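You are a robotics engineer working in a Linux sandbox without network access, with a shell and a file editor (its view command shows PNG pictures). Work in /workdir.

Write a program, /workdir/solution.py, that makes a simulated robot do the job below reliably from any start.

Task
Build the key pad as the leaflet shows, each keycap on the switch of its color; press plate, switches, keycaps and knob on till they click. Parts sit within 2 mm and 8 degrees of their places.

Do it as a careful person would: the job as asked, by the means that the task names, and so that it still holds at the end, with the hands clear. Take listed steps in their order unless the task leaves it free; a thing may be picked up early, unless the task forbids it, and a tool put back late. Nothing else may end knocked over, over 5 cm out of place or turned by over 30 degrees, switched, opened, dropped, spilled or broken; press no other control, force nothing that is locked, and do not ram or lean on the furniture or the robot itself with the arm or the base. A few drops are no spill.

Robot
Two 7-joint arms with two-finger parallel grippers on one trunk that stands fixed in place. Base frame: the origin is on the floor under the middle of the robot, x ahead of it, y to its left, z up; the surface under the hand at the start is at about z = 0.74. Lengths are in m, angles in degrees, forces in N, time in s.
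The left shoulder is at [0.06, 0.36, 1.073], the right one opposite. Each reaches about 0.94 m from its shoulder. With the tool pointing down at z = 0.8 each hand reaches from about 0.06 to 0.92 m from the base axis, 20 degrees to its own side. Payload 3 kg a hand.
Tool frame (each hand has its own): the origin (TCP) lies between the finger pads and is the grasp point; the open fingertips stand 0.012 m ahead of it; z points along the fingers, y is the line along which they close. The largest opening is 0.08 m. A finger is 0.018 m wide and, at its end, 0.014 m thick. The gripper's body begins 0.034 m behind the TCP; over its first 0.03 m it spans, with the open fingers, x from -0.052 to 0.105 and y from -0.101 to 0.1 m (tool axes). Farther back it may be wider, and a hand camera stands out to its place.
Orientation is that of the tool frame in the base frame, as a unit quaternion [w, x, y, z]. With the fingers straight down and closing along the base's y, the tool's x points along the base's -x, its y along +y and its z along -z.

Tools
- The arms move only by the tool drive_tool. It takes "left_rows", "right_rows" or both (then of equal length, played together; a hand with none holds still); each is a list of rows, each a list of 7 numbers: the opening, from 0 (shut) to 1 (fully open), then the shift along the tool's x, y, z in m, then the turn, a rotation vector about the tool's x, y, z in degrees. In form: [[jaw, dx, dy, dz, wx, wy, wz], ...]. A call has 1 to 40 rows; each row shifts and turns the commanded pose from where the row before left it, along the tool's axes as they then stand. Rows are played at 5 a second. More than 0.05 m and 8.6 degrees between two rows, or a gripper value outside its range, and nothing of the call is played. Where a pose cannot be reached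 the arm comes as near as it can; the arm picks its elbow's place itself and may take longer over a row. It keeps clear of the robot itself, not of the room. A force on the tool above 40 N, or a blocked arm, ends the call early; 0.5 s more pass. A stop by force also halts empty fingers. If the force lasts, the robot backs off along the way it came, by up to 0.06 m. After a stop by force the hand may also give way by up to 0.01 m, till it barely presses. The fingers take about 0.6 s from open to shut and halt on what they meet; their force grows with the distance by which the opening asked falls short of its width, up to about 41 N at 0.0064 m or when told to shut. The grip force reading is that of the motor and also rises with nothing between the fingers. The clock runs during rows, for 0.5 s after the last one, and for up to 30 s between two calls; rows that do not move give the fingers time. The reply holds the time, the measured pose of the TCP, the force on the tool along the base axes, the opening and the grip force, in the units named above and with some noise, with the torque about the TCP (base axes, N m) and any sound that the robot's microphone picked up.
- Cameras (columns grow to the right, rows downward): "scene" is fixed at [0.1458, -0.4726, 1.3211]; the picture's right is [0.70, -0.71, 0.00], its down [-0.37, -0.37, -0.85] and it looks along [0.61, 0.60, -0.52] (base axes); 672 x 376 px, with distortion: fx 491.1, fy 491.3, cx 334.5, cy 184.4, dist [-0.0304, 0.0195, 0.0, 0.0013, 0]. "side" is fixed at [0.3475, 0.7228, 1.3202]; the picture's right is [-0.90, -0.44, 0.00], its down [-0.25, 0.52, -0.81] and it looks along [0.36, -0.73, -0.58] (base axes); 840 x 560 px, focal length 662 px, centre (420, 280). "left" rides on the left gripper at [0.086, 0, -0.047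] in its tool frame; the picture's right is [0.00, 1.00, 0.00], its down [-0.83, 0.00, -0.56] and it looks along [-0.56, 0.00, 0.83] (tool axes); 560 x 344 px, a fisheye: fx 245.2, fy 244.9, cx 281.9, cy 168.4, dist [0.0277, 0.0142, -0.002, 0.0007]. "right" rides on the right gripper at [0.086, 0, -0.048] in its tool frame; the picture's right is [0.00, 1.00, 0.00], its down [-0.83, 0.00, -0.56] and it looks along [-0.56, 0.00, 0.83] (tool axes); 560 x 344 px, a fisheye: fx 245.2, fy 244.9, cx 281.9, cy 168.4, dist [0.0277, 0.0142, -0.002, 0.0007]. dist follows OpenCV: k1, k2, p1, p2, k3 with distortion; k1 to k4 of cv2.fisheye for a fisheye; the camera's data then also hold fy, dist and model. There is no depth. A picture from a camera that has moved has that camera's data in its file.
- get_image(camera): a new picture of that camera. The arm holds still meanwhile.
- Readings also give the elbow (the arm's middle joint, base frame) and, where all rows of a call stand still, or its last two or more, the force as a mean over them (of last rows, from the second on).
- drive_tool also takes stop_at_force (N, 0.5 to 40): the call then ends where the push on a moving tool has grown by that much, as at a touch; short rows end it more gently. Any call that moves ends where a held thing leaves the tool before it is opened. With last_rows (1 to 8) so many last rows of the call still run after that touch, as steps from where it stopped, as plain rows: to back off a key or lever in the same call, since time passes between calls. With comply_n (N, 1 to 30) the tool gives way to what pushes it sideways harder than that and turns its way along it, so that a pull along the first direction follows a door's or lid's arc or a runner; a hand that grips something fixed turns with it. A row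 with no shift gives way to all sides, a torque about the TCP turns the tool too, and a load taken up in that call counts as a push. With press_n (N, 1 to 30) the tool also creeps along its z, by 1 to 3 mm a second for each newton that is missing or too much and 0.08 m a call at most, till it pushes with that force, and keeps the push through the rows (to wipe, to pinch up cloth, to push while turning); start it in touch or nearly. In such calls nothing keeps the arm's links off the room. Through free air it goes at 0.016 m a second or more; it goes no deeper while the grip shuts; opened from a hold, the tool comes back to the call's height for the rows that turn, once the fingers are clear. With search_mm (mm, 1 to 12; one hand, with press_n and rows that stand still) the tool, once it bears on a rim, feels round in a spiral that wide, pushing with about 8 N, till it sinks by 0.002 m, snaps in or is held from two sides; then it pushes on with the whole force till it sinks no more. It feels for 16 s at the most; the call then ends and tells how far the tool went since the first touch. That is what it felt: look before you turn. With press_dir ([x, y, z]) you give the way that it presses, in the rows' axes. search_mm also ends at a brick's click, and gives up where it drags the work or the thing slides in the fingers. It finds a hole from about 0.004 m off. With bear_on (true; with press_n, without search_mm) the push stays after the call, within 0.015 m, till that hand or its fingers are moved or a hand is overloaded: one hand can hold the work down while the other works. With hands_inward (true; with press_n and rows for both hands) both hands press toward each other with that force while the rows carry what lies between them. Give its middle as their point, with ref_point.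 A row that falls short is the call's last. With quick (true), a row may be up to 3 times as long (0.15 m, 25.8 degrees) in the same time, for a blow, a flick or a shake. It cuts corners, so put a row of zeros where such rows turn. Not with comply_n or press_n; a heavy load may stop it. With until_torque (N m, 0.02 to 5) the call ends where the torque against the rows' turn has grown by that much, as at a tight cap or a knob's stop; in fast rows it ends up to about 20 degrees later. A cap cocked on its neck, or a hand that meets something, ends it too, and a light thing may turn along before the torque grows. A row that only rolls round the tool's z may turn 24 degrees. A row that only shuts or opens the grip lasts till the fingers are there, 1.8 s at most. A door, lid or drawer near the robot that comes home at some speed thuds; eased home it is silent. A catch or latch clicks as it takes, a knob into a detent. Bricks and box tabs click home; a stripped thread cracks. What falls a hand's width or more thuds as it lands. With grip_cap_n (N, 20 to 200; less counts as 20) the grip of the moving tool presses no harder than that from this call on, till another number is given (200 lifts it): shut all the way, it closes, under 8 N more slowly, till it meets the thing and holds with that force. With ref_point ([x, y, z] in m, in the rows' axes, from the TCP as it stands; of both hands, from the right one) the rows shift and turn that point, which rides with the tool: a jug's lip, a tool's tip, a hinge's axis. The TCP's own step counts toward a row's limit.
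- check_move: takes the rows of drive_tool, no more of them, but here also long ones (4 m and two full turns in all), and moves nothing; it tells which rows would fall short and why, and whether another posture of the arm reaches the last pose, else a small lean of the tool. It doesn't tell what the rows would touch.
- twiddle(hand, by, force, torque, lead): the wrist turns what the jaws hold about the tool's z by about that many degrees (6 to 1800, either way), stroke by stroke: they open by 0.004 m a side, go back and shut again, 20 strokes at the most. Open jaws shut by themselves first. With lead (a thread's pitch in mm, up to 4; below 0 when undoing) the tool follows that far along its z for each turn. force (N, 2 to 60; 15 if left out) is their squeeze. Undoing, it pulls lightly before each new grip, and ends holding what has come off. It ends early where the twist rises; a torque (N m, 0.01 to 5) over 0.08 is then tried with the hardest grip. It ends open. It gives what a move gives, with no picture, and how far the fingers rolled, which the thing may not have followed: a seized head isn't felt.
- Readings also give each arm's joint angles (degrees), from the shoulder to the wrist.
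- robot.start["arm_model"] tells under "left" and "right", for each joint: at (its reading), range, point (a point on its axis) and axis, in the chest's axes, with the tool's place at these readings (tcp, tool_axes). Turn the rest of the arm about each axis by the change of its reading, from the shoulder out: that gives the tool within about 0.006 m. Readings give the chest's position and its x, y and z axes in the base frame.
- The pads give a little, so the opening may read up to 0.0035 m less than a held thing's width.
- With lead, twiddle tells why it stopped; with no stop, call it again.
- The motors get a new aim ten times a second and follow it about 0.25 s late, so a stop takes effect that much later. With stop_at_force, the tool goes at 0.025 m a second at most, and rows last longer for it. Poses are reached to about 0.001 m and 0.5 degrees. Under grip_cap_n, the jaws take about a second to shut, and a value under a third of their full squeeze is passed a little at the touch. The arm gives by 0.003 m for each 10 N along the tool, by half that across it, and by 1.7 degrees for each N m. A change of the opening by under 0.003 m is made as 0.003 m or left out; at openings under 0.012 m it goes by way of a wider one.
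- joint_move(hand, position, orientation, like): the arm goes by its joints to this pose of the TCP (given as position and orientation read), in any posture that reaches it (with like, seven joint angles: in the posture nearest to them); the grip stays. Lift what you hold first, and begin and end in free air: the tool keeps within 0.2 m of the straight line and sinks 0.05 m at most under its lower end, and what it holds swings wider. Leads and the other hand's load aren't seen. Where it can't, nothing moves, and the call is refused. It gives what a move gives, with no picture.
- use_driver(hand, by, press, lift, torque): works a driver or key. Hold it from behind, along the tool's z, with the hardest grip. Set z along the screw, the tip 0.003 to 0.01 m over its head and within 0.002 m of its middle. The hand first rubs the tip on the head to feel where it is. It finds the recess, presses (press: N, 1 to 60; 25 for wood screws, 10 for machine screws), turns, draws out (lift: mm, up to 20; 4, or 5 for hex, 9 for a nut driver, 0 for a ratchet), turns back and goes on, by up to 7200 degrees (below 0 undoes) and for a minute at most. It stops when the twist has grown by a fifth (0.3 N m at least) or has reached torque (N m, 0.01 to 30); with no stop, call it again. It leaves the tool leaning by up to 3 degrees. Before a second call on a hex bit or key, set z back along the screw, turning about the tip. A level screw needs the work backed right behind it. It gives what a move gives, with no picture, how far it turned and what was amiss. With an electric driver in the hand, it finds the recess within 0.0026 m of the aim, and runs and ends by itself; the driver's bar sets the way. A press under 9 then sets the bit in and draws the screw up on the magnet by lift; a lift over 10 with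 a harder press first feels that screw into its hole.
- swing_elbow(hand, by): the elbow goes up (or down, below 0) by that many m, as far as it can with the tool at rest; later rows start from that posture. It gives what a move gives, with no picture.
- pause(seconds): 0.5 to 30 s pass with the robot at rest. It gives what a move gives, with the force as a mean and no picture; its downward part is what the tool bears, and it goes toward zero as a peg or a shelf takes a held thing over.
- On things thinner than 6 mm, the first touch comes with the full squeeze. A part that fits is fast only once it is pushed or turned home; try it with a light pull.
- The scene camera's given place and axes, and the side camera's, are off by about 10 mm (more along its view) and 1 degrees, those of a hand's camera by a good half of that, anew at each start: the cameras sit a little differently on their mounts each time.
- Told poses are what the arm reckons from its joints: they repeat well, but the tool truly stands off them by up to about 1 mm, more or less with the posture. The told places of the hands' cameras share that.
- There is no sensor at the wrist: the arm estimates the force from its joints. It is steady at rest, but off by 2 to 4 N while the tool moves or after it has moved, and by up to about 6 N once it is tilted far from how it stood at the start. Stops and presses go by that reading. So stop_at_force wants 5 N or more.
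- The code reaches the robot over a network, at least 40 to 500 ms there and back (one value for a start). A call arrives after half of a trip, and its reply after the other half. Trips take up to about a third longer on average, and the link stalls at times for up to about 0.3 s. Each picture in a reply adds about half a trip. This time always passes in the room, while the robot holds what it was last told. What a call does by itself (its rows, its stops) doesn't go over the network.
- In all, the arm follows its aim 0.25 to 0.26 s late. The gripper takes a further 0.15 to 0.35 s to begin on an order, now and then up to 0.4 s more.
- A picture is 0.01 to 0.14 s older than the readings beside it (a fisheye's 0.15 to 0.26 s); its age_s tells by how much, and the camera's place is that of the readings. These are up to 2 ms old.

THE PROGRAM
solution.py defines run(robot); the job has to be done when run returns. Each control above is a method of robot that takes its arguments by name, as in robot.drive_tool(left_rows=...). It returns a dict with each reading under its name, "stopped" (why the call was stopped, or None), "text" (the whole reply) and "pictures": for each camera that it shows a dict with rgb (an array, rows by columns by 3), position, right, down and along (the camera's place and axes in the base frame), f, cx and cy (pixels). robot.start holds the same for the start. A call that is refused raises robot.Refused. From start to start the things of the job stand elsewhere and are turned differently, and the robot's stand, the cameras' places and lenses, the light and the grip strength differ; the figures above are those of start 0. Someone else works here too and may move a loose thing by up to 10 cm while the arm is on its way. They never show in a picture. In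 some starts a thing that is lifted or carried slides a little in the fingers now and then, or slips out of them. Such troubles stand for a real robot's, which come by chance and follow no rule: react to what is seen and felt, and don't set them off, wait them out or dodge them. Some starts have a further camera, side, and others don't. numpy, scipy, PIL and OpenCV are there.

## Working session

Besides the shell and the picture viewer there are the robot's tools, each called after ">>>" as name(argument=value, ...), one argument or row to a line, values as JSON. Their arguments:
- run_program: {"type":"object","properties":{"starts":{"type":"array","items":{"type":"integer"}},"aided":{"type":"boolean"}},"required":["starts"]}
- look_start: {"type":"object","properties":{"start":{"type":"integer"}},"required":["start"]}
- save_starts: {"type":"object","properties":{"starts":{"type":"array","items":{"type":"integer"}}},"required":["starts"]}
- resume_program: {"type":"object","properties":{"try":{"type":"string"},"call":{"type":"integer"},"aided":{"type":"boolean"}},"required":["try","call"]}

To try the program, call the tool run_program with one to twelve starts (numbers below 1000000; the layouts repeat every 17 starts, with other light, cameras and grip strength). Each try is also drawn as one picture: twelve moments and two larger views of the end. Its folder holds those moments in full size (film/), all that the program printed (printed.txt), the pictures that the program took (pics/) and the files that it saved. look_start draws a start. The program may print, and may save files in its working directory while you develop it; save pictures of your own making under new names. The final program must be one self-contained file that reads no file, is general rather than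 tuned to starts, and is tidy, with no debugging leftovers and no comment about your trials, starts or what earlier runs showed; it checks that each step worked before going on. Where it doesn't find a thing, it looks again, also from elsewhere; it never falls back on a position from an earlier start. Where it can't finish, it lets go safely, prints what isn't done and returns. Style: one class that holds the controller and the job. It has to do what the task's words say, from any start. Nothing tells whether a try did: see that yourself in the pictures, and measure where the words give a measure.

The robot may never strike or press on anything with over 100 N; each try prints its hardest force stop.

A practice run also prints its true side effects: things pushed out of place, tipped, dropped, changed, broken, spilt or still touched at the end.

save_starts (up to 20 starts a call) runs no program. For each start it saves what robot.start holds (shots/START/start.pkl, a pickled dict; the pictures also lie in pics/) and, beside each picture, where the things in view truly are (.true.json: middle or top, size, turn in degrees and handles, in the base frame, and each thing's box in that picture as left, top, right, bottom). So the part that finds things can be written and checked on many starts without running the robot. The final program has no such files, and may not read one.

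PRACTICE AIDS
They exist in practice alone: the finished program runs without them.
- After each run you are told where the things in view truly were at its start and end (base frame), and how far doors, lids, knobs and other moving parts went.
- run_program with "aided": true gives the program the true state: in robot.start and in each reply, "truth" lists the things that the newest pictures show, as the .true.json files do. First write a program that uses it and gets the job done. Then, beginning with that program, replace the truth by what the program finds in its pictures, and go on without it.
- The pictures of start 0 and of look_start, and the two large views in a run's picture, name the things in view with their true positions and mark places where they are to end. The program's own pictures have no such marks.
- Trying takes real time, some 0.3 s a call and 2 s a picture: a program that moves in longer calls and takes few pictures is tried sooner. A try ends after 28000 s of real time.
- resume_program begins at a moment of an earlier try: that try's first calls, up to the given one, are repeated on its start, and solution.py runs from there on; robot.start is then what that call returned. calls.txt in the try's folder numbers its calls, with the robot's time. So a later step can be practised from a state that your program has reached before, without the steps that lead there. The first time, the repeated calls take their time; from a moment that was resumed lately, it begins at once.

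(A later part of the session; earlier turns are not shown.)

```bash
cd /workdir && cat src/a_geom.py src/d_space.py
```

```text
"""Builds the key pad: circuit board, plate, six switches, six keycaps and the knob.

Lengths are in metres; angles are in degrees unless they are parts of a rotation vector.
A body's frame has z up and its origin in the middle of its underside; for the board and
the plate it lies in the top face, with x toward the knob.
"""
from collections import Counter
from copy import copy
from itertools import product
from types import SimpleNamespace as Record

import cv2
import numpy as np
from scipy.signal import fftconvolve
from scipy.spatial.transform import Rotation

MM = 1e-3
UP = np.array([0.0, 0.0, 1.0])
TOOL_DOWN = np.diag([-1.0, 1.0, -1.0])

# The kit.
KEYS = np.array([[x, y, 0] for y in (15, -15) for x in (-39, -13, 13)]) * MM
SHAFT = np.array([46, 0, 0]) * MM
POSTS = np.array([[x, y, 0] for x in (-59, 59) for y in (-22, 22)]) * MM
# Stacked tapers: (width at the foot, width at the top, z of the foot, z of the top), in mm.
TAPERS = {"switch": [(15.6, 15.6, 5.0, 6.0), (14.8, 12.4, 6.0, 11.0)],
          "keycap": [(18.0, 18.0, 0.0, 5.0), (18.0, 14.5, 5.0, 9.9)]}
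# The switch's black housing and its white stem, likewise.
HOUSING, STEM = (12.6, 13.8, 0.0, 5.0), (4.4, 4.4, 11.0, 15.0)
HEART = {"switch": 8 * MM, "keycap": 5 * MM, "knob": 8.2 * MM}
# The colours: lowest hue, highest hue, least saturation.
HUES = {"red": (-25, 11, 0.22), "orange": (11, 35, 0.31), "yellow": (35, 75, 0.31), "green": (85, 165, 0.28),
        "blue": (200, 248, 0.18), "purple": (248, 330, 0.14)}
# In mm: the base's length, width, height and fillet; the width and height of the brass on its posts,
# bare and with the board on; the knob's top radius, height and side radius; a tray's size.
BASE_SHAPE = (146.0, 73.9, 14.5, 5.7)
FLANGE, COLLAR = (11.3, 17.8), (8.0, 20.0)
KNOB_SHAPE = (10.3, 16.0, 10.4)
TRAY_SHAPE = (209.2, 179.2, 9.2)
TABLE = 0.74
LEAFLET_LEAN = np.radians(30)

# Where to look for things: the middle of the table, the span round it and the step.
ROOM = (np.array([0.68, 0, TABLE]), (0.36, 0.6), 3 * MM)
LEVELS = {"leaflet": 0, "base": 0, "board": 15 * MM, "plate": 19 * MM}

# For each kind of part, in mm: its width between the fingers; the z of its widest place; how far
# beyond that the fingertips may go when it is to be fitted; the z of its seat over the base's
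# underside; how high over the seat it is clear of it; and how high over it it has found its way in.
FITS = {kind: Record(width=width * MM, waist=waist * MM, depths=np.array(depths) * MM, seat=seat * MM,
                     clear=clear * MM, caught=caught * MM)
        for kind, width, waist, depths, seat, clear, caught in (
            ("board", 58, -1, (3.6, 2.6, 1.6, -0.7), 20, 15, 1.7),
            ("plate", 58, -1.5, (4.5, 3.5, 2.5, -0.5), 25, 11, 3.2),
            ("switch", 15.6, 5.5, (-1.3,), 20, 7.5, 2.9),
            ("keycap", 18, 3.5, (1.4,), 31.6, 7, 2.6),
            ("knob", 20.8, 8, (2.0, 0.0, -3.0), 29, 14.5, 11.0))}

# The robot: fingertips beyond the TCP, widest opening, longest span from shoulder to wrist.
TIP = 12.3 * MM
OPENING = 0.08
PINCH = 16 * MM
SQUEEZE = 4.5 * MM
STRETCH = 0.702
LEANS = (-22, 42)
ROLL = 9
PARK = np.array([0.56, 0.52, 1.08])
# The most steps that are spent on one part.
PATIENCE = 30


# ---------------------------------------------------------------------------- geometry

def rot(axis, degrees):
    return Rotation.from_euler(axis, degrees, degrees=True).as_matrix()


def turn(vector):
    return Rotation.from_rotvec(vector).as_matrix()


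def turn_of(matrix):
    return Rotation.from_matrix(matrix).as_rotvec()


def yaw_of(matrix):
    return heading(matrix[:, 0])


def heading(way):
    return np.degrees(np.arctan2(way[1], way[0]))


def tilt_of(matrix):
    return np.degrees(np.arccos(np.clip(matrix[2, 2], -1, 1)))


def wrap(degrees, period=360):
    return (degrees + period / 2) % period - period / 2


def norm(v):
    return np.linalg.norm(v, axis=-1)


def unit(v):
    return v / (norm(v)[..., None] + 1e-12)


def body(kind, p, R=np.eye(3), colour=None):
    """A thing with a pose. Its load is what is fixed to it, given in its frame."""
    return Record(kind=kind, p=np.array(p, float), R=np.array(R, float), colour=colour, score=0.0, edges=0, load=[],
                  name=f"{colour} {kind}" if colour else kind)


def placed(thing, frame):
    """A copy of a body that is given in a frame, in the axes that the frame is given in."""
    return body(thing.kind, frame.p + frame.R @ thing.p, frame.R @ thing.R, thing.colour)


def relative(thing, frame):
    """A copy of a body, given in a frame."""
    return body(thing.kind, (thing.p - frame.p) @ frame.R, frame.R.T @ thing.R, thing.colour)


def raised(pose, height):
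    return body(pose.kind, pose.p + height * UP, pose.R, pose.colour)


def with_load(thing):
    return [thing] + [placed(part, thing) for part in thing.load]


def slab(x, y, z0, z1, at=(0, 0)):
    return (at[0] - x, at[1] - y, z0), (at[0] + x, at[1] + y, z1)


# The boxes (mm) that a body fills.
BULK = {"table": [slab(1500, 1500, -100, 0)],
        "tray": [slab(104.6, 89.6, 0, 4)] + [slab(2.3, 89.6, 0, 9.2, (s * 102.3, 0)) for s in (-1, 1)]
                + [slab(104.6, 2.3, 0, 9.2, (0, s * 87.3)) for s in (-1, 1)],
        "ribs": [slab(22.5, 3, 0, 13, at) for at in product((-48, 48), (-50, -29.5, 29.5, 50))],
        "base": [slab(73, 37, 0, 14.5)] + [slab(3, 3, 14.5, 29, post / MM) for post in POSTS],
        "board": [slab(66, 29, -2, 0), slab(7, 7, 0, 7, SHAFT / MM), slab(3, 3, 7, 21, SHAFT / MM)],
        "plate": [slab(66, 29, -3, 0)],
        "switch": [slab(7.8, 7.8, 0, 11), slab(2.2, 2.2, 11, 15)],
        "keycap": [slab(9, 9, 0, 9.9)],
        "knob": [slab(10.2, 10.2, 0, 16.5)]}


def box(frame, low, high):
    """A box given by two corners (mm) in a frame: its middle, its axes and its half sizes."""
    low, high = np.array(low) * MM, np.array(high) * MM
    return frame.p + frame.R @ ((low + high) / 2), frame.R, np.abs(high - low) / 2


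def boxes_of(*things):
    boxes = []
    for thing in things:
        if thing.kind == "leaflet":
            sheet = body("sheet", thing.p, thing.R @ turn([-LEAFLET_LEAN, 0, 0]))
            boxes += [box(sheet, (-215, -4, 0), (215, 10, 300)), box(sheet, (-215, 0, 0), (215, 110, 200))]
        else:
            boxes += [box(thing, *corners) for corners in BULK[thing.kind]]
    return boxes


def stack(boxes):
    return tuple(np.array(column) for column in zip(*boxes))


def hidden(eye, points, boxes):
    """Which points the boxes hide from the eye; a box that is only grazed hides nothing."""
    if not boxes:
        return np.zeros(len(points), bool)
    middles, R, half = stack(boxes)
    half, R = half[..., None] - 0.5 * MM, R.transpose(0, 2, 1)
    start, way = R @ (eye - middles)[..., None], R @ (points - eye).T + 1e-12
    a, b = (-half - start) / way, (half - start) / way
    enter, leave = np.minimum(a, b).max(1), np.maximum(a, b).min(1)
    return ((enter < leave) & (enter < 1 - MM / norm(points - eye)) & (leave > 0)).any(0)


def blinds(tool, opening):
    """The boxes of the gripper that stand in its camera's view."""
    g = opening / 2 / MM
    return [box(tool, *slab(33, 102, -100, -33))] + [
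        box(tool, (-w, s * (g + a), z0), (w, s * (g + b), z1)) for s in (-1, 1)
        for w, a, b, z0, z1 in ((10.5, 0, 15.5, -8.5, 13.5), (12.5, 5.5, 32, -40, -6))]


# ---------------------------------------------------------------------------- cameras

def make_view(picture):
    """A picture with its camera; 'light' is the picture in linear brightness."""
    u, _, vt = np.linalg.svd(np.array([picture["right"], picture["down"], picture["along"]], float).T)
    rgb = np.asarray(picture["rgb"], np.float32) / 255
    view = Record(told_p=np.array(picture["position"], float), told_R=u @ vt, rgb=rgb,
                  f=np.array([picture["f"], picture.get("fy", picture["f"])]),
                  c=np.array([picture["cx"], picture["cy"]]),
                  k=np.array(picture.get("dist", np.zeros(5)), float),
                  fisheye=picture.get("model") == "fisheye",
                  light=cv2.GaussianBlur(rgb ** 2.2, (0, 0), 0.6), blocks=[], features={})
    set_mount(view, np.zeros(6))
    return view


def set_mount(view, mount):
    """Corrects the camera's told place by a shift and a turn in its own axes."""
    view.p = view.told_p + view.told_R @ mount[:3]
    view.R = view.told_R @ turn(mount[3:])


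def project(view, points):
    q = (np.asarray(points) - view.p) @ view.R
    k = view.k
    if view.fisheye:
        r = np.hypot(q[..., 0], q[..., 1]) + 1e-12
        t = np.arctan2(r, q[..., 2])
        s = t * t
        flat = q[..., :2] * (t * (1 + s * (k[0] + s * (k[1] + s * (k[2] + s * k[3])))) / r)[..., None]
    else:
        depth = np.maximum(q[..., 2], 1e-3)
        x, y = np.clip(q[..., 0] / depth, -2, 2), np.clip(q[..., 1] / depth, -2, 2)
        s = x * x + y * y
        g = np.maximum(1 + s * (k[0] + s * (k[1] + s * k[4])), 0.8)
        flat = np.stack([x * g + 2 * k[2] * x * y + k[3] * (s + 2 * x * x),
                         y * g + k[2] * (s + 2 * y * y) + 2 * k[3] * x * y], -1)
    return flat * view.f + view.c


def in_picture(view, uv, margin=4):
    rows, cols = view.rgb.shape[:2]
    ok = (uv[..., 0] > margin) & (uv[..., 0] < cols - margin) & (uv[..., 1] > margin) & (uv[..., 1] < rows - margin)
    if view.fisheye:
        ok &= norm((uv - view.c) / view.f) < 1.12 - margin / view.f[0]
    return ok


def sample(image, uv):
    """The image's values at an array of pixel positions, rows by columns by 2."""
    return cv2.remap(image, uv.astype(np.float32), None, cv2.INTER_CUBIC, borderMode=cv2.BORDER_REPLICATE)


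# ---------------------------------------------------------------------------- fitting edges

def square(middle, width, depth, z, count, share=0.7):
    """Points along the sides of a level rectangle (mm), with their outward normals."""
    points, normals = [], []
    for n, a, b in (((1, 0), width, depth), ((-1, 0), width, depth), ((0, 1), depth, width), ((0, -1), depth, width)):
        along = np.linspace(-share, share, count)[:, None] * b / 2 * np.array([-n[1], n[0], 0])
        points.append(middle + (along + np.array([n[0] * a / 2, n[1] * a / 2, z])) * MM)
        normals.append(np.tile([n[0], n[1], 0.0], (count, 1)))
    return np.vstack(points), np.vstack(normals)


def ring(middle, radius, z, count):
    a = np.arange(count) * 2 * np.pi / count
    normals = np.c_[np.cos(a), np.sin(a), 0 * a]
    return middle + (radius * normals + z * UP) * MM, normals


def join(pieces):
    return tuple(np.concatenate(column) for column in zip(*pieces))


def level_edges(points, normals, keep=slice(None)):
    """Level edges as (points, tangents, the way out of the body)."""
    return points[keep], np.cross(UP, normals)[keep], normals[keep]


def taper_corners(foot, top, z0, z1):
    signs = np.array([[1, -1], [1, 1], [-1, 1], [-1, -1]]) / 2
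    return np.r_[np.c_[signs * foot, [z0] * 4], np.c_[signs * top, [z1] * 4]] * MM


def taper_outline(eye, corners, count=7):
    """The edges of a square taper that lie on its outline as seen from the eye."""
    low, high = corners[:4], corners[4:]
    sides = unit(np.cross(np.roll(low, -1, 0) - low, high - low))
    edges = []
    for i in range(4):
        j = (i + 1) % 4
        edges += [(low[i], low[j], sides[i], -UP), (high[i], high[j], sides[i], UP),
                  (low[j], high[j], sides[i], sides[j])]
    pieces = [(np.zeros((0, 3)),) * 3]
    for a, b, n1, n2 in edges:
        if (n1 @ (eye - a) > 0) != (n2 @ (eye - a) > 0) and norm(b - a) > 2.5 * MM:
            steps = np.linspace(0.15, 0.85, count) if norm(b - a) > 9 * MM else np.linspace(0.3, 0.7, 3)
            points = a + steps[:, None] * (b - a)
            pieces.append((points, np.tile(unit(b - a), (len(steps), 1)), np.tile(n1 + n2, (len(steps), 1))))
    return join(pieces)


def edges_of(thing, view):
    """The edges of a body that a view shows well, by cue: {cue: (points, tangents, ways out)}."""
    eye = (view.p - thing.p) @ thing.R

    def away(points, normals):
        return ((eye - points) * normals).sum(1) < 0

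    if thing.kind == "plate":
        filled = [part.p for part in thing.load if part.kind != "board"]
        holes = [square(middle, size, size, 0, 4, 0.6) for middle, size in zip([*KEYS, SHAFT], [14.3] * 6 + [14.7])
                 if all(norm((middle - p)[:2]) > 5 * MM for p in filled)]
        points, normals = join([square(0 * UP, 132, 58, 0, 20, 0.9)] + [(p, -n) for p, n in holes])
        return {"any": level_edges(points, normals, away(points, normals))}
    if thing.kind == "board":
        middles = KEYS * [0.996, 0.994, 0] - [0.15 * MM, 0, 0]
        return {"line": level_edges(*join([square(k, 11.93, 11.93, 0.4, 4, 0.6) for k in middles]))}
    if thing.kind == "base":
        length, width, height, fillet = BASE_SHAPE
        brass, level = COLLAR if thing.load else FLANGE
        points, normals = square(0 * UP, length - 2 * fillet, width - 2 * fillet, height - fillet, 24, 0.85)
        beyond = away(points, normals)
        graze = np.cross(np.cross(UP, normals), points - eye)
        points = points + unit(graze) * np.sign((graze * normals).sum(1))[:, None] * fillet * MM
        rings, out = join([ring(post, brass / 2, level, 20) for post in POSTS])
        behind = (unit((rings - eye) * [1, 1, 0]) * out).sum(1) > 0.6
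        return {"dark": level_edges(points, normals, beyond),
                "brass": level_edges(rings, out, ~behind)}
    if thing.kind == "tray":
        points, normals = square(0 * UP, *TRAY_SHAPE, 24, 0.88)
        return {"grey": level_edges(points, normals, away(points, normals))}
    if thing.kind == "leaflet":
        points, normals = square(np.array([0, 148.5, 0]) * MM, 420, 297, 0, 40, 0.96)
        sheet = turn([np.pi / 2 - LEAFLET_LEAN, 0, 0]).T
        return {"grey": tuple(column @ sheet for column in level_edges(points, normals, points[:, 1] < 0.1))}
    if thing.kind == "knob":
        radius, height, side = KNOB_SHAPE
        pieces, reach = [], np.hypot(*eye[:2])
        for z, faces in ((0.5, eye[2] < 0), (height, eye[2] > height * MM)):
            rim = level_edges(*ring(0 * UP, radius, z, 40))
            behind = away(rim[0], rim[2])
            # The near half of a rim shows only where the knob lies on its side.
            keep = behind if faces else ~behind & (tilt_of(thing.R) % 135 > 45)
            pieces.append(tuple(column[keep] for column in rim))
        if reach > 2 * side * MM:
            for sign in (-1, 1):
                a = np.arctan2(eye[1], eye[0]) + sign * np.arccos(side * MM / reach)
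                out = np.tile([np.cos(a), np.sin(a), 0], (6, 1))
                pieces.append(((out * side + np.outer(np.linspace(4, 14, 6), UP)) * MM, np.tile(UP, (6, 1)), out))
        return {"any": join(pieces)}
    tapers = [taper_corners(*taper) for taper in TAPERS[thing.kind]]
    hulls = [cv2.convexHull(project(view, corners @ thing.R.T + thing.p).astype(np.float32)) for corners in tapers]
< truncated lines 346-368 >
...d][-1][3]
    points = np.vstack([ring(0 * UP, 5, z, 12)[0], ring(0 * UP, 6, z - 4, 12)[0]])
    uv = project(view, points @ thing.R.T + thing.p)[None]
    weights = np.maximum(sample(painted(view, thing.colour), uv)[0], 0.01) ** 2
    return unit(weights @ unit(np.maximum(sample(view.light, uv)[0], 1e-5)))


def find_edges(view, uv, normals, cue, reach, colour=None):
    """Searches along each normal for the edge; gives its offset (px) and how clear it is (0 to 1)."""
    steps = np.arange(-reach - 2.5, reach + 2.51, 0.25)
    across = np.c_[-normals[:, 1], normals[:, 0]][:, None]
    line = uv[:, None] + steps[None, :, None] * normals[:, None]
    light = np.maximum(sum(sample(view.light, line + o * across) for o in (-0.9, 0, 0.9)) / 3, 0)
    if cue == "colour" and reach <= 2:
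        value = np.einsum("nsc,nc->ns", light, unit(light[:, 2:9].mean(1) - light[:, -9:-2].mean(1)))
    elif cue in ("colour", "brass"):
        light = np.sqrt(light)
        colour = unit(np.sqrt([1.0, 0.45, 0.06] if cue == "brass" else colour))
        outside = unit(light[:, -5:].mean(1) + 0.05)
        apart = colour - outside * (outside @ colour)[:, None]
        value = np.einsum("nsc,nc->ns", light, apart / np.maximum(norm(apart), 0.15)[:, None])
    elif cue == "grey":
        value = light[..., 0] - light[..., 1] * (light[:, -5:, 0].sum(1) / (light[:, -5:, 1].sum(1) + 1e-6))[:, None]
        if reach > 2:
            value *= light[..., 1].mean(1, keepdims=True) / (light[..., 1] + 0.01)
    else:
        value = light.mean(2)
    if cue == "line":
        strength = value[:, 10:-10] - (value[:, :-20] + value[:, 20:]) / 2
    else:
        strength = (value[:, :-8] - value[:, 8:])[:, 6:-6]
        strength = {"dark": -strength, "any": np.abs(strength)}.get(cue, strength)
    offsets, rows = steps[10:-10], np.arange(len(uv))
    best = np.clip((strength * (1 - 0.4 * (offsets / reach) ** 2)).argmax(1), 1, len(offsets) - 2)
    for _ in range(3):
        best = np.clip(best + (strength[rows, best + 1] > strength[rows, best]).astype(int)
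                       - (strength[rows, best - 1] > strength[rows, best]), 1, len(offsets) - 2)
    a, b, c = (strength[rows, best + d] for d in (-1, 0, 1))
    shift = np.clip(0.5 * (a - c) / np.minimum(a - 2 * b + c, -1e-9), -1, 1)
    level = light.mean(2)[rows, best + 10]
    clear = np.clip(b / ({"any": 0.12, "grey": 0.1, "colour": 0.2, "brass": 0.2}.get(cue, 0.3) * level + 0.003) - 0.15, 0, 1)
    return offsets[best] + 0.25 * shift, clear * (b >= np.maximum(a, c))


def observe(thing, view, reach, others=()):
    """Matches the edges of a body and of what lies on it in a view: (points of the body, normals, pixels, weights)."""
    pieces = [(np.zeros((0, 3)), np.zeros((0, 2)), np.zeros((0, 2)), np.zeros(0))]
    parts = with_load(thing)
    for part in [thing] + [part for part in parts[1:] if part.kind in TAPERS or thing.kind == "base"]:
        blocks = view.blocks + boxes_of(*(other for other in [*parts, *others] if other is not part))
        for cue, (points, tangents, ways) in edges_of(part, view).items():
            world = points @ part.R.T + part.p
            uv = project(view, world)
            keep = in_picture(view, uv) & ~hidden(view.p, world, blocks)
            if not keep.any():
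                continue
            world, uv = world[keep], uv[keep]
            tangents = project(view, world + tangents[keep] @ part.R.T * 1e-4) - uv
            normals = unit(np.c_[tangents[:, 1], -tangents[:, 0]])
            normals *= np.sign(((project(view, world + ways[keep] @ part.R.T * 1e-4) - uv) * normals).sum(1))[:, None]
            colour = inner_colour(part, view) if cue == "colour" else None
            offsets, clear = find_edges(view, uv, normals, cue, reach, colour)
            pieces.append(((world - thing.p) @ thing.R, normals, uv + offsets[:, None] * normals, clear))
    return join(pieces)


def fit(things, views, slack, others=(), reaches=(5, 3, 2, 1.5), mount=None):
    """Moves bodies until their edges lie on those in the views.

    slack says how far the first poses may be off: x, y, z in mm, then degrees about these
    axes. The others may hide edges. A mount that is given is refined along with the poses.
    Each body gets a score: the share of its visible edges that were found where they belong.
    """
    own = np.r_[np.array(slack[:3]) * MM, np.radians(slack[3:])]
    sigma = np.r_[np.tile(own, len(things)), np.r_[[8 * MM] * 3, [0.015] * 3] * (mount is not None)] + 1e-7
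    total = np.r_[np.zeros(6 * len(things)), np.zeros(6) if mount is None else mount]
    for reach in reaches:
        matches = [(i, view, observe(thing, view, reach, others)) for i, thing in enumerate(things) for view in views]
        for _ in range(4):
            hessian, slope = np.diag(sigma ** -2), total / sigma ** 2
            found, seen = np.zeros(len(things)), np.zeros(len(things))
            for i, view, (points, normals, pixels, clear) in matches:
                arms = points @ things[i].R.T
                world = arms + things[i].p
                uv, *near = project(view, world + 1e-5 * np.eye(4, 3, -1)[:, None])
                error = ((uv - pixels) * normals).sum(1)
                pull = ((near - uv) * normals).sum(2).T * 1e5
                rows = np.zeros((len(error), len(total)))
                rows[:, 6 * i:6 * i + 6] = np.c_[pull, np.cross(arms, pull)]
                rows[:, -6:] = -np.c_[pull @ view.told_R, np.cross(world - view.p, pull) @ view.R]
                weight = clear / (1 + (error / (0.3 * reach)) ** 2) / (0.35 * reach) ** 2
                hessian += rows.T @ (rows * weight[:, None])
                slope += rows.T @ (weight * error)
                found[i] += ((np.abs(error) < 0.8) & (clear > 0.2)).sum()
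                seen[i] += len(error)
            step = -sigma * np.linalg.solve(hessian * np.outer(sigma, sigma), slope * sigma)
            total += step
            for i, (thing, change) in enumerate(zip(things, step[:-6].reshape(-1, 6))):
                thing.p, thing.R = thing.p + change[:3], turn(change[3:]) @ thing.R
                thing.score, thing.edges = found[i] / max(seen[i], 8), int(found[i])
            if mount is not None:
                mount[:] = total[-6:]
                for view in views:
                    set_mount(view, mount)


# ---------------------------------------------------------------------------- room to move

# In mm: the gripper's body, its camera, the flange and the last link; the forearm with its bulge; the upper arm.
HAND_BULK = [((-52, -101, -110), (33, 101, -34)), ((33, -20, -100), (106, 20, -34)),
             slab(50, 90, -150, -105), slab(50, 50, -270, -150)]
FOREARM_BULK = [((-390, -60, -62), (50, 60, 62)), ((-220, -130, -55), (50, 0, 55))]
UPPER_ARM_BULK = ((0, -110, -68), (380, 110, 68))


def finger_boxes(tool, narrow, wide):
    """The room that the fingers take between two openings."""
    a, b = narrow / 2 / MM, wide / 2 / MM
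    return [box(tool, (-w, s * (a + inner), z0), (w, s * (b + outer), z1)) for s in (-1, 1)
            for w, inner, outer, z0, z1 in ((9, 0, 14, -8, TIP / MM), (11, 4, 30, -40, -6))]


def clearance(boxes, obstacles, far=30 * MM):
    """The least gap between some boxes and a stack of others, below 0 where they overlap."""
    (pa, Ra, ha), (pb, Rb, hb) = stack(boxes), obstacles
    outside = np.abs(np.einsum("nmi,mij->nmj", pa[:, None] - pb, Rb)) - hb
    i, j = np.nonzero(norm(np.maximum(outside, 0)) - norm(ha)[:, None] < far)
    if not len(i):
        return far
    a, b = Ra[i].transpose(0, 2, 1), Rb[j].transpose(0, 2, 1)
    axes = np.concatenate([a, b, np.cross(a[:, :, None], b[:, None]).reshape(-1, 9, 3)], 1)
    size = norm(axes)
    apart = (np.abs(axes @ (pa[i] - pb[j])[..., None]) - np.abs(axes @ Ra[i]) @ ha[i][..., None]
             - np.abs(axes @ Rb[j]) @ hb[j][..., None])[..., 0]
    return min(far, np.where(size > 0.02, apart / np.maximum(size, 0.02), -1).max(1).min())


def pointing(yaw, lean=(0, 0, 0)):
    """The tool's axes: down, turned by yaw (at 0 its camera is toward the robot), then leant."""
    return turn(lean) @ rot("z", yaw) @ TOOL_DOWN


def yaw_and_lean(R):
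    axis = np.cross(-UP, R[:, 2])
    lean = unit(axis) * np.arctan2(norm(axis), -R[2, 2])
    return yaw_of(turn(-lean) @ R @ TOOL_DOWN), lean


def describe_arm(name, start):
    """An arm's measures, and the place of its camera in the tool's frame."""
    model = start["arm_model"][name]
    points = np.array(model["point"])
    chest = np.array(start["chest position"])
    back = (points[4] - model["tcp"]) @ np.array(model["tool_axes"][2])
    twist = np.sort(np.array(model["range"][6]) * -np.sign(np.dot(model["axis"][6], model["tool_axes"][2])))
    return Record(name=name, shoulder=chest + points[1], upper=norm(points[3] - points[1]),
                  fore=norm(points[4] - points[3]), length=-back, twist=twist,
                  offset=np.sqrt(norm(points[4] - model["tcp"]) ** 2 - back ** 2),
                  side=np.sign(points[1][1]), mount=np.zeros(6), level=None, jaw=1.0, held=None, view=None)


def posture(arm, tool):
    """How the arm stands, elbow up, at a pose of the tool: stretch, twist of the last joint, links."""
    z = tool.R[:, 2]
    flange = tool.p - arm.length * z
    forearm = unit(flange - arm.shoulder)
    for _ in range(3):
        pivot = unit(np.cross(forearm, z))
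        wrist = flange - arm.offset * np.cross(z, pivot)
        stretch = norm(wrist - arm.shoulder)
        line = (wrist - arm.shoulder) / stretch
        along = (stretch ** 2 + arm.upper ** 2 - arm.fore ** 2) / (2 * stretch)
        elbow = arm.shoulder + line * along + unit(UP - line * line[2]) * np.sqrt(max(arm.upper ** 2 - along ** 2, 0))
        forearm = unit(unit(wrist - elbow) - 0.2 * UP)
    middle = arm.twist.mean()
    twist = middle + wrap(-np.degrees(np.arctan2(*(pivot @ tool.R)[:2])) - middle)
    upper = unit(elbow - arm.shoulder)
    outward = unit(np.cross(UP, upper))
    links = [box(body("link", wrist, np.array([forearm, pivot * arm.side, np.cross(forearm, pivot)]).T), *corners)
             for corners in FOREARM_BULK]
    links.append(box(body("link", arm.shoulder, np.array([upper, outward, np.cross(upper, outward)]).T), *UPPER_ARM_BULK))
    return Record(stretch=stretch, twist=twist, links=links, wrist=wrist, elbow=elbow)


def between(arm, a, b, shift, angle):
    """Poses from one to another in bounded steps, turning the way that the last joint allows."""
    (yaw_a, lean_a), (yaw_b, lean_b) = yaw_and_lean(a.R), yaw_and_lean(b.R)
    twist = posture(arm, b).twist - posture(arm, a).twist
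    swing = twist + wrap(yaw_b - yaw_a - twist)
    count = int(max(norm(b.p - a.p) / shift, np.hypot(swing, np.degrees(norm(lean_b - lean_a))) / angle)) + 1
    return [body("tool", a.p + s * (b.p - a.p), pointing(yaw_a + s * swing, lean_a + s * (lean_b - lean_a)))
            for s in np.arange(1, count + 1) / count]


def lowest(boxes):
    middles, R, half = stack(boxes)
    return (middles[:, 2] - (np.abs(R[:, 2]) * half).sum(1)).min()


def rightings(held):
    """The leans of the tool about its closing line, those first at which what it holds is most upright."""
    return sorted(range(LEANS[0], LEANS[1] + 1, 2), key=lambda lean: tilt_of(TOOL_DOWN @ rot("y", lean) @ held.R))


def grips_of(part):
    """The ways to take a part, with their costs. With a square grip it can be put into its seat."""
    sizes, large, upright = FITS[part.kind], part.kind not in HEART, tilt_of(part.R) < 25
    swings = range(0, 360, 180 if large else 15 if part.kind == "knob" else 90)
    shifts = (0, 12, -12, 25, -25, 38, -38) if large else (0, 2, -2, 4, -4, 7, -7)
    skews = (0, 6, -6, 12, -12, 18, -18) if large and upright else (0, 18, -18, 35, -35) if part.kind in TAPERS else (0,)
    loose = sizes.depths[1:] if large else sizes.depths if upright else np.array([2.5, 1, -0.6]) * MM
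    if upright and part.kind == "switch":
        loose = [3.3 * MM, *loose]
    grips = []
    for swing, skew, lean in product(swings, skews, (0, -8, 8, -15, 15, 22, 26, 30, 36, *LEANS)):
        R = part.R @ rot("z", swing) @ TOOL_DOWN
        slant = 0 if upright else np.degrees(np.arcsin(abs(R[2, 1])))
        if slant > (8 if part.kind == "knob" else 46):
            continue
        R = (R if upright else pointing(heading(R[:, 1]) - 90)) @ rot("x" if large else "z", skew) @ rot("y", lean)
        up = part.R[:, 2] @ R
        pitch = np.degrees(np.arctan2(up[0], -up[2]))
        cost = (abs(skew) + slant) / 4 + (abs(lean) / 12 if upright else max(pitch - LEANS[1], LEANS[0] - pitch, 0) / 2)
        width = sizes.width * (1 if part.kind == "knob" else np.abs(R[:, 1] @ part.R) @ [1, 1, 0.8 * (not large)])
        ahead, aside, tips = R[:, 2], (part.R if large else R)[:, 0], part.p + part.R[:, 2] * sizes.waist
        if large:
            tips = tips + ahead * abs(ahead @ part.R[:, 1]) * sizes.width / 2
        elif upright:
            # Leaning fingers grip with their lowest corner, so that has to come toward the part's middle.
            ahead, aside, slope = -part.R[:, 2], np.cross(R[:, 1], -part.R[:, 2]), R[:, 2] - up[2] * part.R[:, 2]
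            tips = tips + 9 * MM * (slope - norm(slope) * ahead)
        exact = sizes.depths if upright and lean == skew == 0 else []
        for (rank, depth), shift in product([*enumerate(exact), *enumerate(loose, len(exact))], shifts):
            grips.append(Record(p=tips + ahead * depth + aside * shift * MM - TIP * R[:, 2], R=R, span=width,
                                width=min(sizes.width, width), middle=sizes.waist * UP,
                                deeper=large * (sizes.depths[0] - depth), square=rank < len(exact) and abs(shift) != 7,
                                awkward=not large and (skew != 0 or upright and abs(lean) > 15),
                                cost=cost + rank * (1 + abs(lean) / 8) + abs(shift) / (15 if large else 2)))
    for swing, lean in product(range(0, 360, 90), (0, -15, 15) if part.kind == "board" else ()):
        R, middle = part.R @ rot("z", swing) @ TOOL_DOWN @ rot("y", lean), SHAFT + 4 * MM * UP
        grips.append(Record(p=part.p + part.R @ middle + R[:, 2] * ((2 - abs(lean) / 7) * MM - TIP), R=R, width=14 * MM,
                            span=14 * MM, middle=middle, deeper=0, square=False, awkward=False, cost=abs(lean) / 5))
    return grips


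def gripped(part, tool, middle):
    """A part in the tool's frame, once the fingers have centred a point of it and turned its sides their way."""
    held = relative(part, tool)
    centred = (held.p + held.R @ middle) * [1, 0, 1]
    if part.kind != "knob":
        side = max((sign * axis for axis in held.R.T[:2] for sign in (1, -1)), key=lambda axis: axis[1])
        held.R = turn(unit(np.cross(side, [0, 1, 0])) * np.arccos(min(side[1], 1))) @ held.R
    held.p = centred - held.R @ middle
    return held
```

```bash
cd /workdir && sed -n 1,260p src/g_grasp.py
```

```text
    # ------------------------------------------------------------------------ planning

    def seat_of(self, part):
        """The pose in which a part has to end."""
        pad = self.things[self.pad]
        height = FITS[part.kind].seat - (FITS["plate"].seat if self.pad == "plate" else 0)
        place = KEYS[self.colours.index(part.colour)] if part.colour else SHAFT * (part.kind == "knob")
        return placed(body(part.kind, place + height * UP, colour=part.colour), pad)

    def roll_for(self, part):
        """How far a keycap has to be rolled for the inner finger to clear the cap across from it."""
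        if part.kind != "keycap":
            return 0
        across = KEYS[self.colours.index(part.colour)] * [1, -1, 1]
        capped = any(other.kind == "keycap" and norm((other.p - across)[:2]) < MM for other in self.things[self.pad].load)
        return ROLL * np.sign(across[1]) * capped

    def seat_pose(self, held):
        """The builder's pose at which what it holds is in its seat, or None if it has none."""
        seat, obstacles, poses = self.seat_of(held), self.obstacles(held.name), []
        hand, seat.R = relative(body("tool", 0 * UP), held), seat.R @ rot("x", self.roll_for(held))
        for swing in {"board": [0], "plate": [0], "knob": range(0, 360, 10)}.get(held.kind, range(0, 360, 90)):
            pose = placed(hand, body("seat", seat.p, seat.R @ rot("z", swing)))
            if abs(pose.R[:, 1] @ seat.R[:, 1]) > 0.99 and self.in_reach(self.builder, pose, obstacles, STRETCH + 0.008):
                poses.append(pose)
        return min(poses, key=lambda pose: abs(posture(self.builder, pose).twist - self.builder.twist.mean()), default=None)

    def can_work_on(self, pad, stretch=STRETCH):
        """Whether the builder can get at all the seats of the pad."""
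        obstacles = self.obstacles(self.pad)
        return all(any(self.in_reach(self.builder, placed(body("tool", seat + 34 * MM * UP, R), pad), obstacles, stretch)
                       for R in (rot("x", ROLL * (seat[1] < 0)) @ pointing(swing) for swing in (0, 180)))
                   for seat in [*KEYS, SHAFT])

    def plan_grip(self, name, arms):
        """The best way for one of the arms to take a part, or None. If it is square, the builder can fit the part."""
        part, obstacles, around = self.things[name], self.obstacles(name), self.obstacles(name, "table")
        best, floor = None, self.things["table"].p[2] + 0.6 * MM * (part.kind in HEART)
        options = [(grip.cost + (20 * (not grip.square) if arm is self.builder else 27), grip, arm)
                   for grip, arm in product(grips_of(part), arms)]
        for least, grip, arm in sorted(options, key=lambda option: option[0]):
            if best and least >= best.cost:
                break
            pose, square = body("tool", grip.p, grip.R), grip.square and arm is self.builder
            if norm(pose.p - arm.length * pose.R[:, 2] - arm.shoulder) > STRETCH + arm.offset + 0.006:
                continue
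            for play, toll in ((4 * MM, 0), (2.5 * MM, 1), (1.5 * MM, 3)):
                fingers = finger_boxes(pose, grip.width - 2 * MM, grip.span + 2 * play)
                room = clearance(fingers, around, 2.5 * MM)
                cost = least + toll + (2.5 - room / MM) * 2
                if room < 0.6 * MM or lowest(fingers) < floor or (best and cost >= best.cost):
                    continue
                stand = posture(arm, pose)
                cost += abs(stand.twist - arm.twist.mean()) / 100 + 30 * max(stand.stretch - 0.66, 0)
                cost += 10 * (stand.stretch > STRETCH) + 12 * sum(
                    norm(bad.p - pose.p) < 4 * MM and abs(bad.R[:, 1] @ pose.R[:, 1]) > 0.97 for bad in self.bad_grips)
                if (not self.in_reach(arm, pose, obstacles, STRETCH + 0.006)
                        or square and not self.seat_pose(relative(part, pose))):
                    break
                if not best or cost < best.cost:
                    best = copy(grip)
                    best.arm, best.pose, best.square, best.cost, best.span = arm, pose, square, cost, grip.span + 2 * play
        return best

    def is_handy(self, part, around):
        """Whether the fingers would get round a small part, or at the long edges of a large one, with room to spare."""
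        R = rot("z", yaw_of(part.R))
        if part.kind not in HEART:
            return clearance([(part.p + (side * (29 * part.R[:, 1] + 12 * R[:, 1]) + 15 * UP) * MM, R,
                               np.array([16, 12, 15]) * MM) for side in (-1, 1)], around) > 0
        point = np.r_[heart(part)[:2], lowest(boxes_of(part)) + 4.5 * MM + TIP]
        poses = (body("tool", point, R @ pointing(swing) @ rot("y", lean)) for lean in (0, 15, -15) for swing in range(0, 360, 90))
        return any(clearance(finger_boxes(pose, 0, FITS[part.kind].width + 18 * MM), around, 3 * MM) > 1.5 * MM
                   and any(self.in_reach(arm, pose, around) for arm in self.arms) for pose in poses)

    def ground(self, place):
        """The point of the table, or of a tray's floor, at a place."""
        point = np.array([*place, self.things["table"].p[2]])
        inside = any((np.abs((point - tray.p) @ tray.R) < np.array(TRAY_SHAPE) / 2 * MM).all()
                     for tray in self.things.values() if tray.kind == "tray")
        return point + 4 * MM * inside * UP

    def plan_drop(self):
        """The pose at which to set down what is held: upright, on a free place where the builder can take it."""
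        held, obstacles, around = self.arm.held, self.obstacles(), self.obstacles("table")
        tool, pad, small = self.tool(), self.things[self.pad], held.kind in HEART
        yaw, width, options = yaw_and_lean(tool.R)[0], FITS[held.kind].width, []
        for place in map(self.ground, product(np.arange(0.42, 0.82, 0.012), np.arange(-0.55, 0.55, 0.012))):
            if (all(norm((place - arm.shoulder)[:2]) < 0.765 for arm in (self.builder, self.arm))
                    and (held.name == self.todo[0] or norm((place - tool.p)[:2]) > 30 * MM)):
                room = next((room for room in (28, 18, 9) if clearance(
                    [box(body("place", place), *slab(*[width / MM / 2 + room] * 2, 2, 30))], around, MM) > 0), None)
                if room:
                    cost = norm(place - tool.p) + norm(place - pad.p) / 2 - 6 * room * MM
                    options += [(cost + 0.05 * rank, place, lean) for rank, lean in enumerate(rightings(held)[:16:3])]
        for _, place, lean in sorted(options, key=lambda option: option[0])[:1500]:
            for swing in (0, 30, -30, 60, -60, 90, -90, 135, -135, 180):
                pose = body("tool", 0 * UP, pointing(yaw + swing) @ rot("y", lean))
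                pose.p = place - placed(held, pose).p
                pose.p[2] += place[2] + 0.5 * MM - lowest(self.front_boxes(pose, 12 * MM))
                facing = yaw + swing if small else yaw_of(placed(held, pose).R)
                again = [body("tool", place + 16 * MM * UP, pointing(facing + angle)) for angle in range(0, 360, 90 if small else 180)]
                if (clearance(self.front_boxes(raised(pose, 6 * MM), 12 * MM), around) > 4 * MM
                        and self.in_reach(self.arm, pose, obstacles, STRETCH - 0.005)
                        and any(self.in_reach(self.builder, grip, obstacles, STRETCH - 0.01) and
                                clearance(finger_boxes(grip, width, width + 16 * MM), around) > 0 for grip in again)):
                    return pose
        raise RuntimeError("there is no free place to set it down")

    def slides(self, thing, suits):
        """The ways in which a thing can be slid to a place that suits; short ones tend to come first."""
        around, small, ways = self.obstacles(thing.name, "table"), thing.kind in HEART, []
        lift = (1 if small else 3) * MM
        least = min(clearance(boxes_of(raised(thing, lift)), around), 0) - 0.7 * lift
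        for angle in range(0, 360, 10 if small else 15):
            way = (rot("z", yaw_of(thing.R)) if small else thing.R) @ rot("z", angle)[:, 0]
            way[2] = max(way[2], 0)
            for distance in np.arange(1, 40) * 4 * MM:
                moved = body(thing.kind, thing.p + way * distance, thing.R)
                if clearance(boxes_of(raised(moved, lift)), around) < least or way[2] * distance > 12 * MM:
                    break
                # A small part turns square to the fingers that push it.
                moved.R = rot("z", wrap(angle, 90) * small) @ moved.R
                if distance > 15 * MM and suits(moved):
                    ways.append(way * distance)
                    break
        return sorted(ways, key=lambda way: norm(way) * self.chance.uniform(1, 2))

    def plan_shove(self, part):
        """An arm, a pose of its shut fingers beside a small part, and a way to push it to a handy place; or None."""
        around, obstacles, own = self.obstacles(part.name, "table"), self.obstacles(part.name), boxes_of(part)
        ways = self.slides(part, lambda moved: self.is_handy(moved, around))
        arms = sorted(self.arms, key=lambda arm: arm is not self.arm)
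        leans = [0 * UP] + [np.radians(lean) * axis for lean in (11, 20) for axis in ring(0 * UP, 1, 0, 8)[1]]

        def gap(pose, way, boxes):
            return clearance(finger_boxes(body("tool", pose.p + way, pose.R), 0, 0), boxes, 3 * MM)

        for lean, arm, way, swing in product(leans, arms, ways, (0, 180, 90, 270)):
            R, ahead = pointing(heading(way) + swing, lean), unit(way)
            if not self.in_reach(arm, body("tool", heart(part) - 15 * MM * ahead - TIP * R[:, 2], R), obstacles):
                continue
            for aside, height in product((0, 4, -4, 8, -8), (2, 6.2)):
                pose = body("tool", heart(part) + (np.cross(UP, ahead) * aside - 14 * ahead) * MM - TIP * R[:, 2], R)
                pose.p[2] += lowest(own) + height * MM - lowest(finger_boxes(pose, 0, 0))
                while gap(pose, 0, stack(own)) < 2 * MM:
                    pose.p -= 2 * MM * ahead
                if gap(pose, 10 * MM * ahead, stack(own)) < -2.5 * MM and all(
                        gap(pose, step, around) > 0.5 * MM and self.in_reach(arm, body("tool", pose.p + step, R), obstacles)
                        for step in np.outer(np.linspace(0, 1.15, 6), way)):
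                    return arm, pose, way
        return None

    def plan_drag(self, name, suits, arm):
        """Where to put an arm's fingers on a thing and which way to go to slide it to a place that suits, or None."""
        thing, around, obstacles = self.things[name], self.obstacles(name, "table"), self.obstacles(name)
        small, ways = thing.kind in HEART, self.slides(thing, suits)
        middle, R, half = boxes_of(thing)[0]
        top = middle + (np.abs(R[2]) @ half - 2 * MM if small else half[2]) * UP
        if not ways:
            return None
        spots = [(top, (x, y, 0)) for x in (0, 4, -4, 7, -7) for y in (7, -7, 11, -11)]
        if name == "base":
            spots = [(thing.p + post + 23.5 * MM * UP, (0, 0, 0)) for post in POSTS @ R.T]
        outward, jaw = heading(top - arm.shoulder), PINCH * (name == "base")

        def is_clear(pose, way):
            pose = body("tool", pose.p + way - 3 * MM * small * UP, pose.R)
            return (clearance(finger_boxes(pose, 0, jaw), around, MM) > 0.5 * MM
                    and self.in_reach(arm, pose, obstacles, STRETCH + 0.006))

        leans = [(0, 0), *product((10, 18, 26), (0, 15, -15, 45, -45, 90, -90, 135, -135, 180))]
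        for (lean, aside), swing in product(leans, (0, 180, 90, 270, 45, 135, 225, 315)):
            R = pointing(outward + swing, -np.radians(lean) * rot("z", outward + aside)[:, 1])
            poses = [body("tool", spot + R @ offset * MM - TIP * R[:, 2], R) for spot, offset in spots]
            overhangs = [spots[0][0][2] - lowest(finger_boxes(pose, 0, 0)) for pose in poses]
            poses = [raised(pose, overhang) for pose, overhang in zip(poses, overhangs) if overhang < 3.5 * MM or not small]
            poses = [pose for pose in poses if is_clear(pose, 0)]
            for way in ways:
                for pose in sorted(poses, key=lambda pose: -pose.p @ way * (name == "base")):
                    if all(is_clear(pose, way * share) for share in (1, 0.8, 0.6, 0.4, 0.2)):
                        return pose, way * [1, 1, 0]
        return None

    # ------------------------------------------------------------------------ handling

    def lower(self, goal):
        """Feels its way down to a pose; gives how far above it the hand has stayed."""
        for _ in range(2):
            before = self.tool().p[2]
            if not self.go(goal, 2 * MM, stop_at_force=7) or before - self.tool().p[2] < 1 * MM:
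                break
        return self.tool().p[2] - goal.p[2]

    def pick(self, name, grip, views):
        """Takes a part and lifts it."""
        part = self.things[name]
        hand = relative(grip.pose, part)
        self.arm.jaw = grip.span / OPENING
        self.travel(raised(grip.pose, 32 * MM))
        last = self.look()
        check = copy(part)
        fit([check], [last], (2, 2, 0.3, 0, 0, 1), self.others(name))
        if check.score < 0.4 and part.kind in HEART:
            raise RuntimeError(f"the {name} is not where it was")
        fit([part], views + [last], (1, 1, 1, 0, 0, 2), self.others(name), (3, 2, 1.5))
        pose = placed(hand, part)
        self.bad_grips.append(pose)
        self.settle(raised(pose, 12 * MM))
        standing = part.kind in HEART and tilt_of(part.R) < 5
        height = lowest(finger_boxes(pose, 0, 0)) - part.p[2]
        deeper = height + 3 * MM if standing else grip.deeper
        touch = self.lower(raised(pose, -deeper)) - deeper
        if touch > 1.5 * MM:
            raise RuntimeError(f"a finger has met something beside the {name}")
        if standing:
            error = (touch + height) * (abs(touch + height) < 2.2 * MM)
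            part.p[2] += error
            self.settle(raised(pose, error))
        self.set_jaw(grip.width - SQUEEZE, 6)
        if not self.arm.jaw * OPENING + MM < self.width() < grip.width + 1.5 * MM:
            self.set_jaw(grip.span)
            raise RuntimeError(f"the fingers have not taken hold of the {name}")
        self.bad_grips, self.tries, self.doubted = [], 0, False
        self.arm.held = gripped(self.things.pop(name), self.tool(), grip.middle)
        self.arm.held.chances, self.arm.held.refused = grip.square * (2 if part.kind in HEART else 3), False
        self.shift(24 * MM * UP, step=6 * MM)
        self.set_jaw(0, 3)
        if self.width() < 0.6 * grip.width:
            self.note_loss()

    def shove(self, name):
        """Pushes a small part from the side to a place where it is easy to take; tells whether it can."""
        plan = self.things[name].kind in HEART and self.plan_shove(self.things[name])
        if not plan:
            return False
        arm, pose, way = plan
        self.engage(arm)
        self.arm.jaw = 0
        self.travel(raised(pose, 25 * MM), rest=6)
        self.settle(raised(pose, 10 * MM))
        self.lower(raised(pose, -3 * MM))
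        self.shift(2 * MM * UP)
        self.shift(way + 5 * MM * unit(way), step=3 * MM, stop_at_force=12)
        self.shift(-3 * MM * unit(way))
        self.shift(30 * MM * UP, step=7 * MM)
        self.things[name].p += way
        return True

    def drag(self, name, suits, arm):
        """Slides a part by its top, or the base by a post, to a place that suits; tells whether the arm can."""
        plan = self.plan_drag(name, suits, arm)
        if not plan:
            return False
        pose, way = plan
        self.engage(arm)
        self.arm.jaw = PINCH / OPENING * (name == "base")
        self.travel(raised(pose, 30 * MM), rest=6)
        if name == "base":
```

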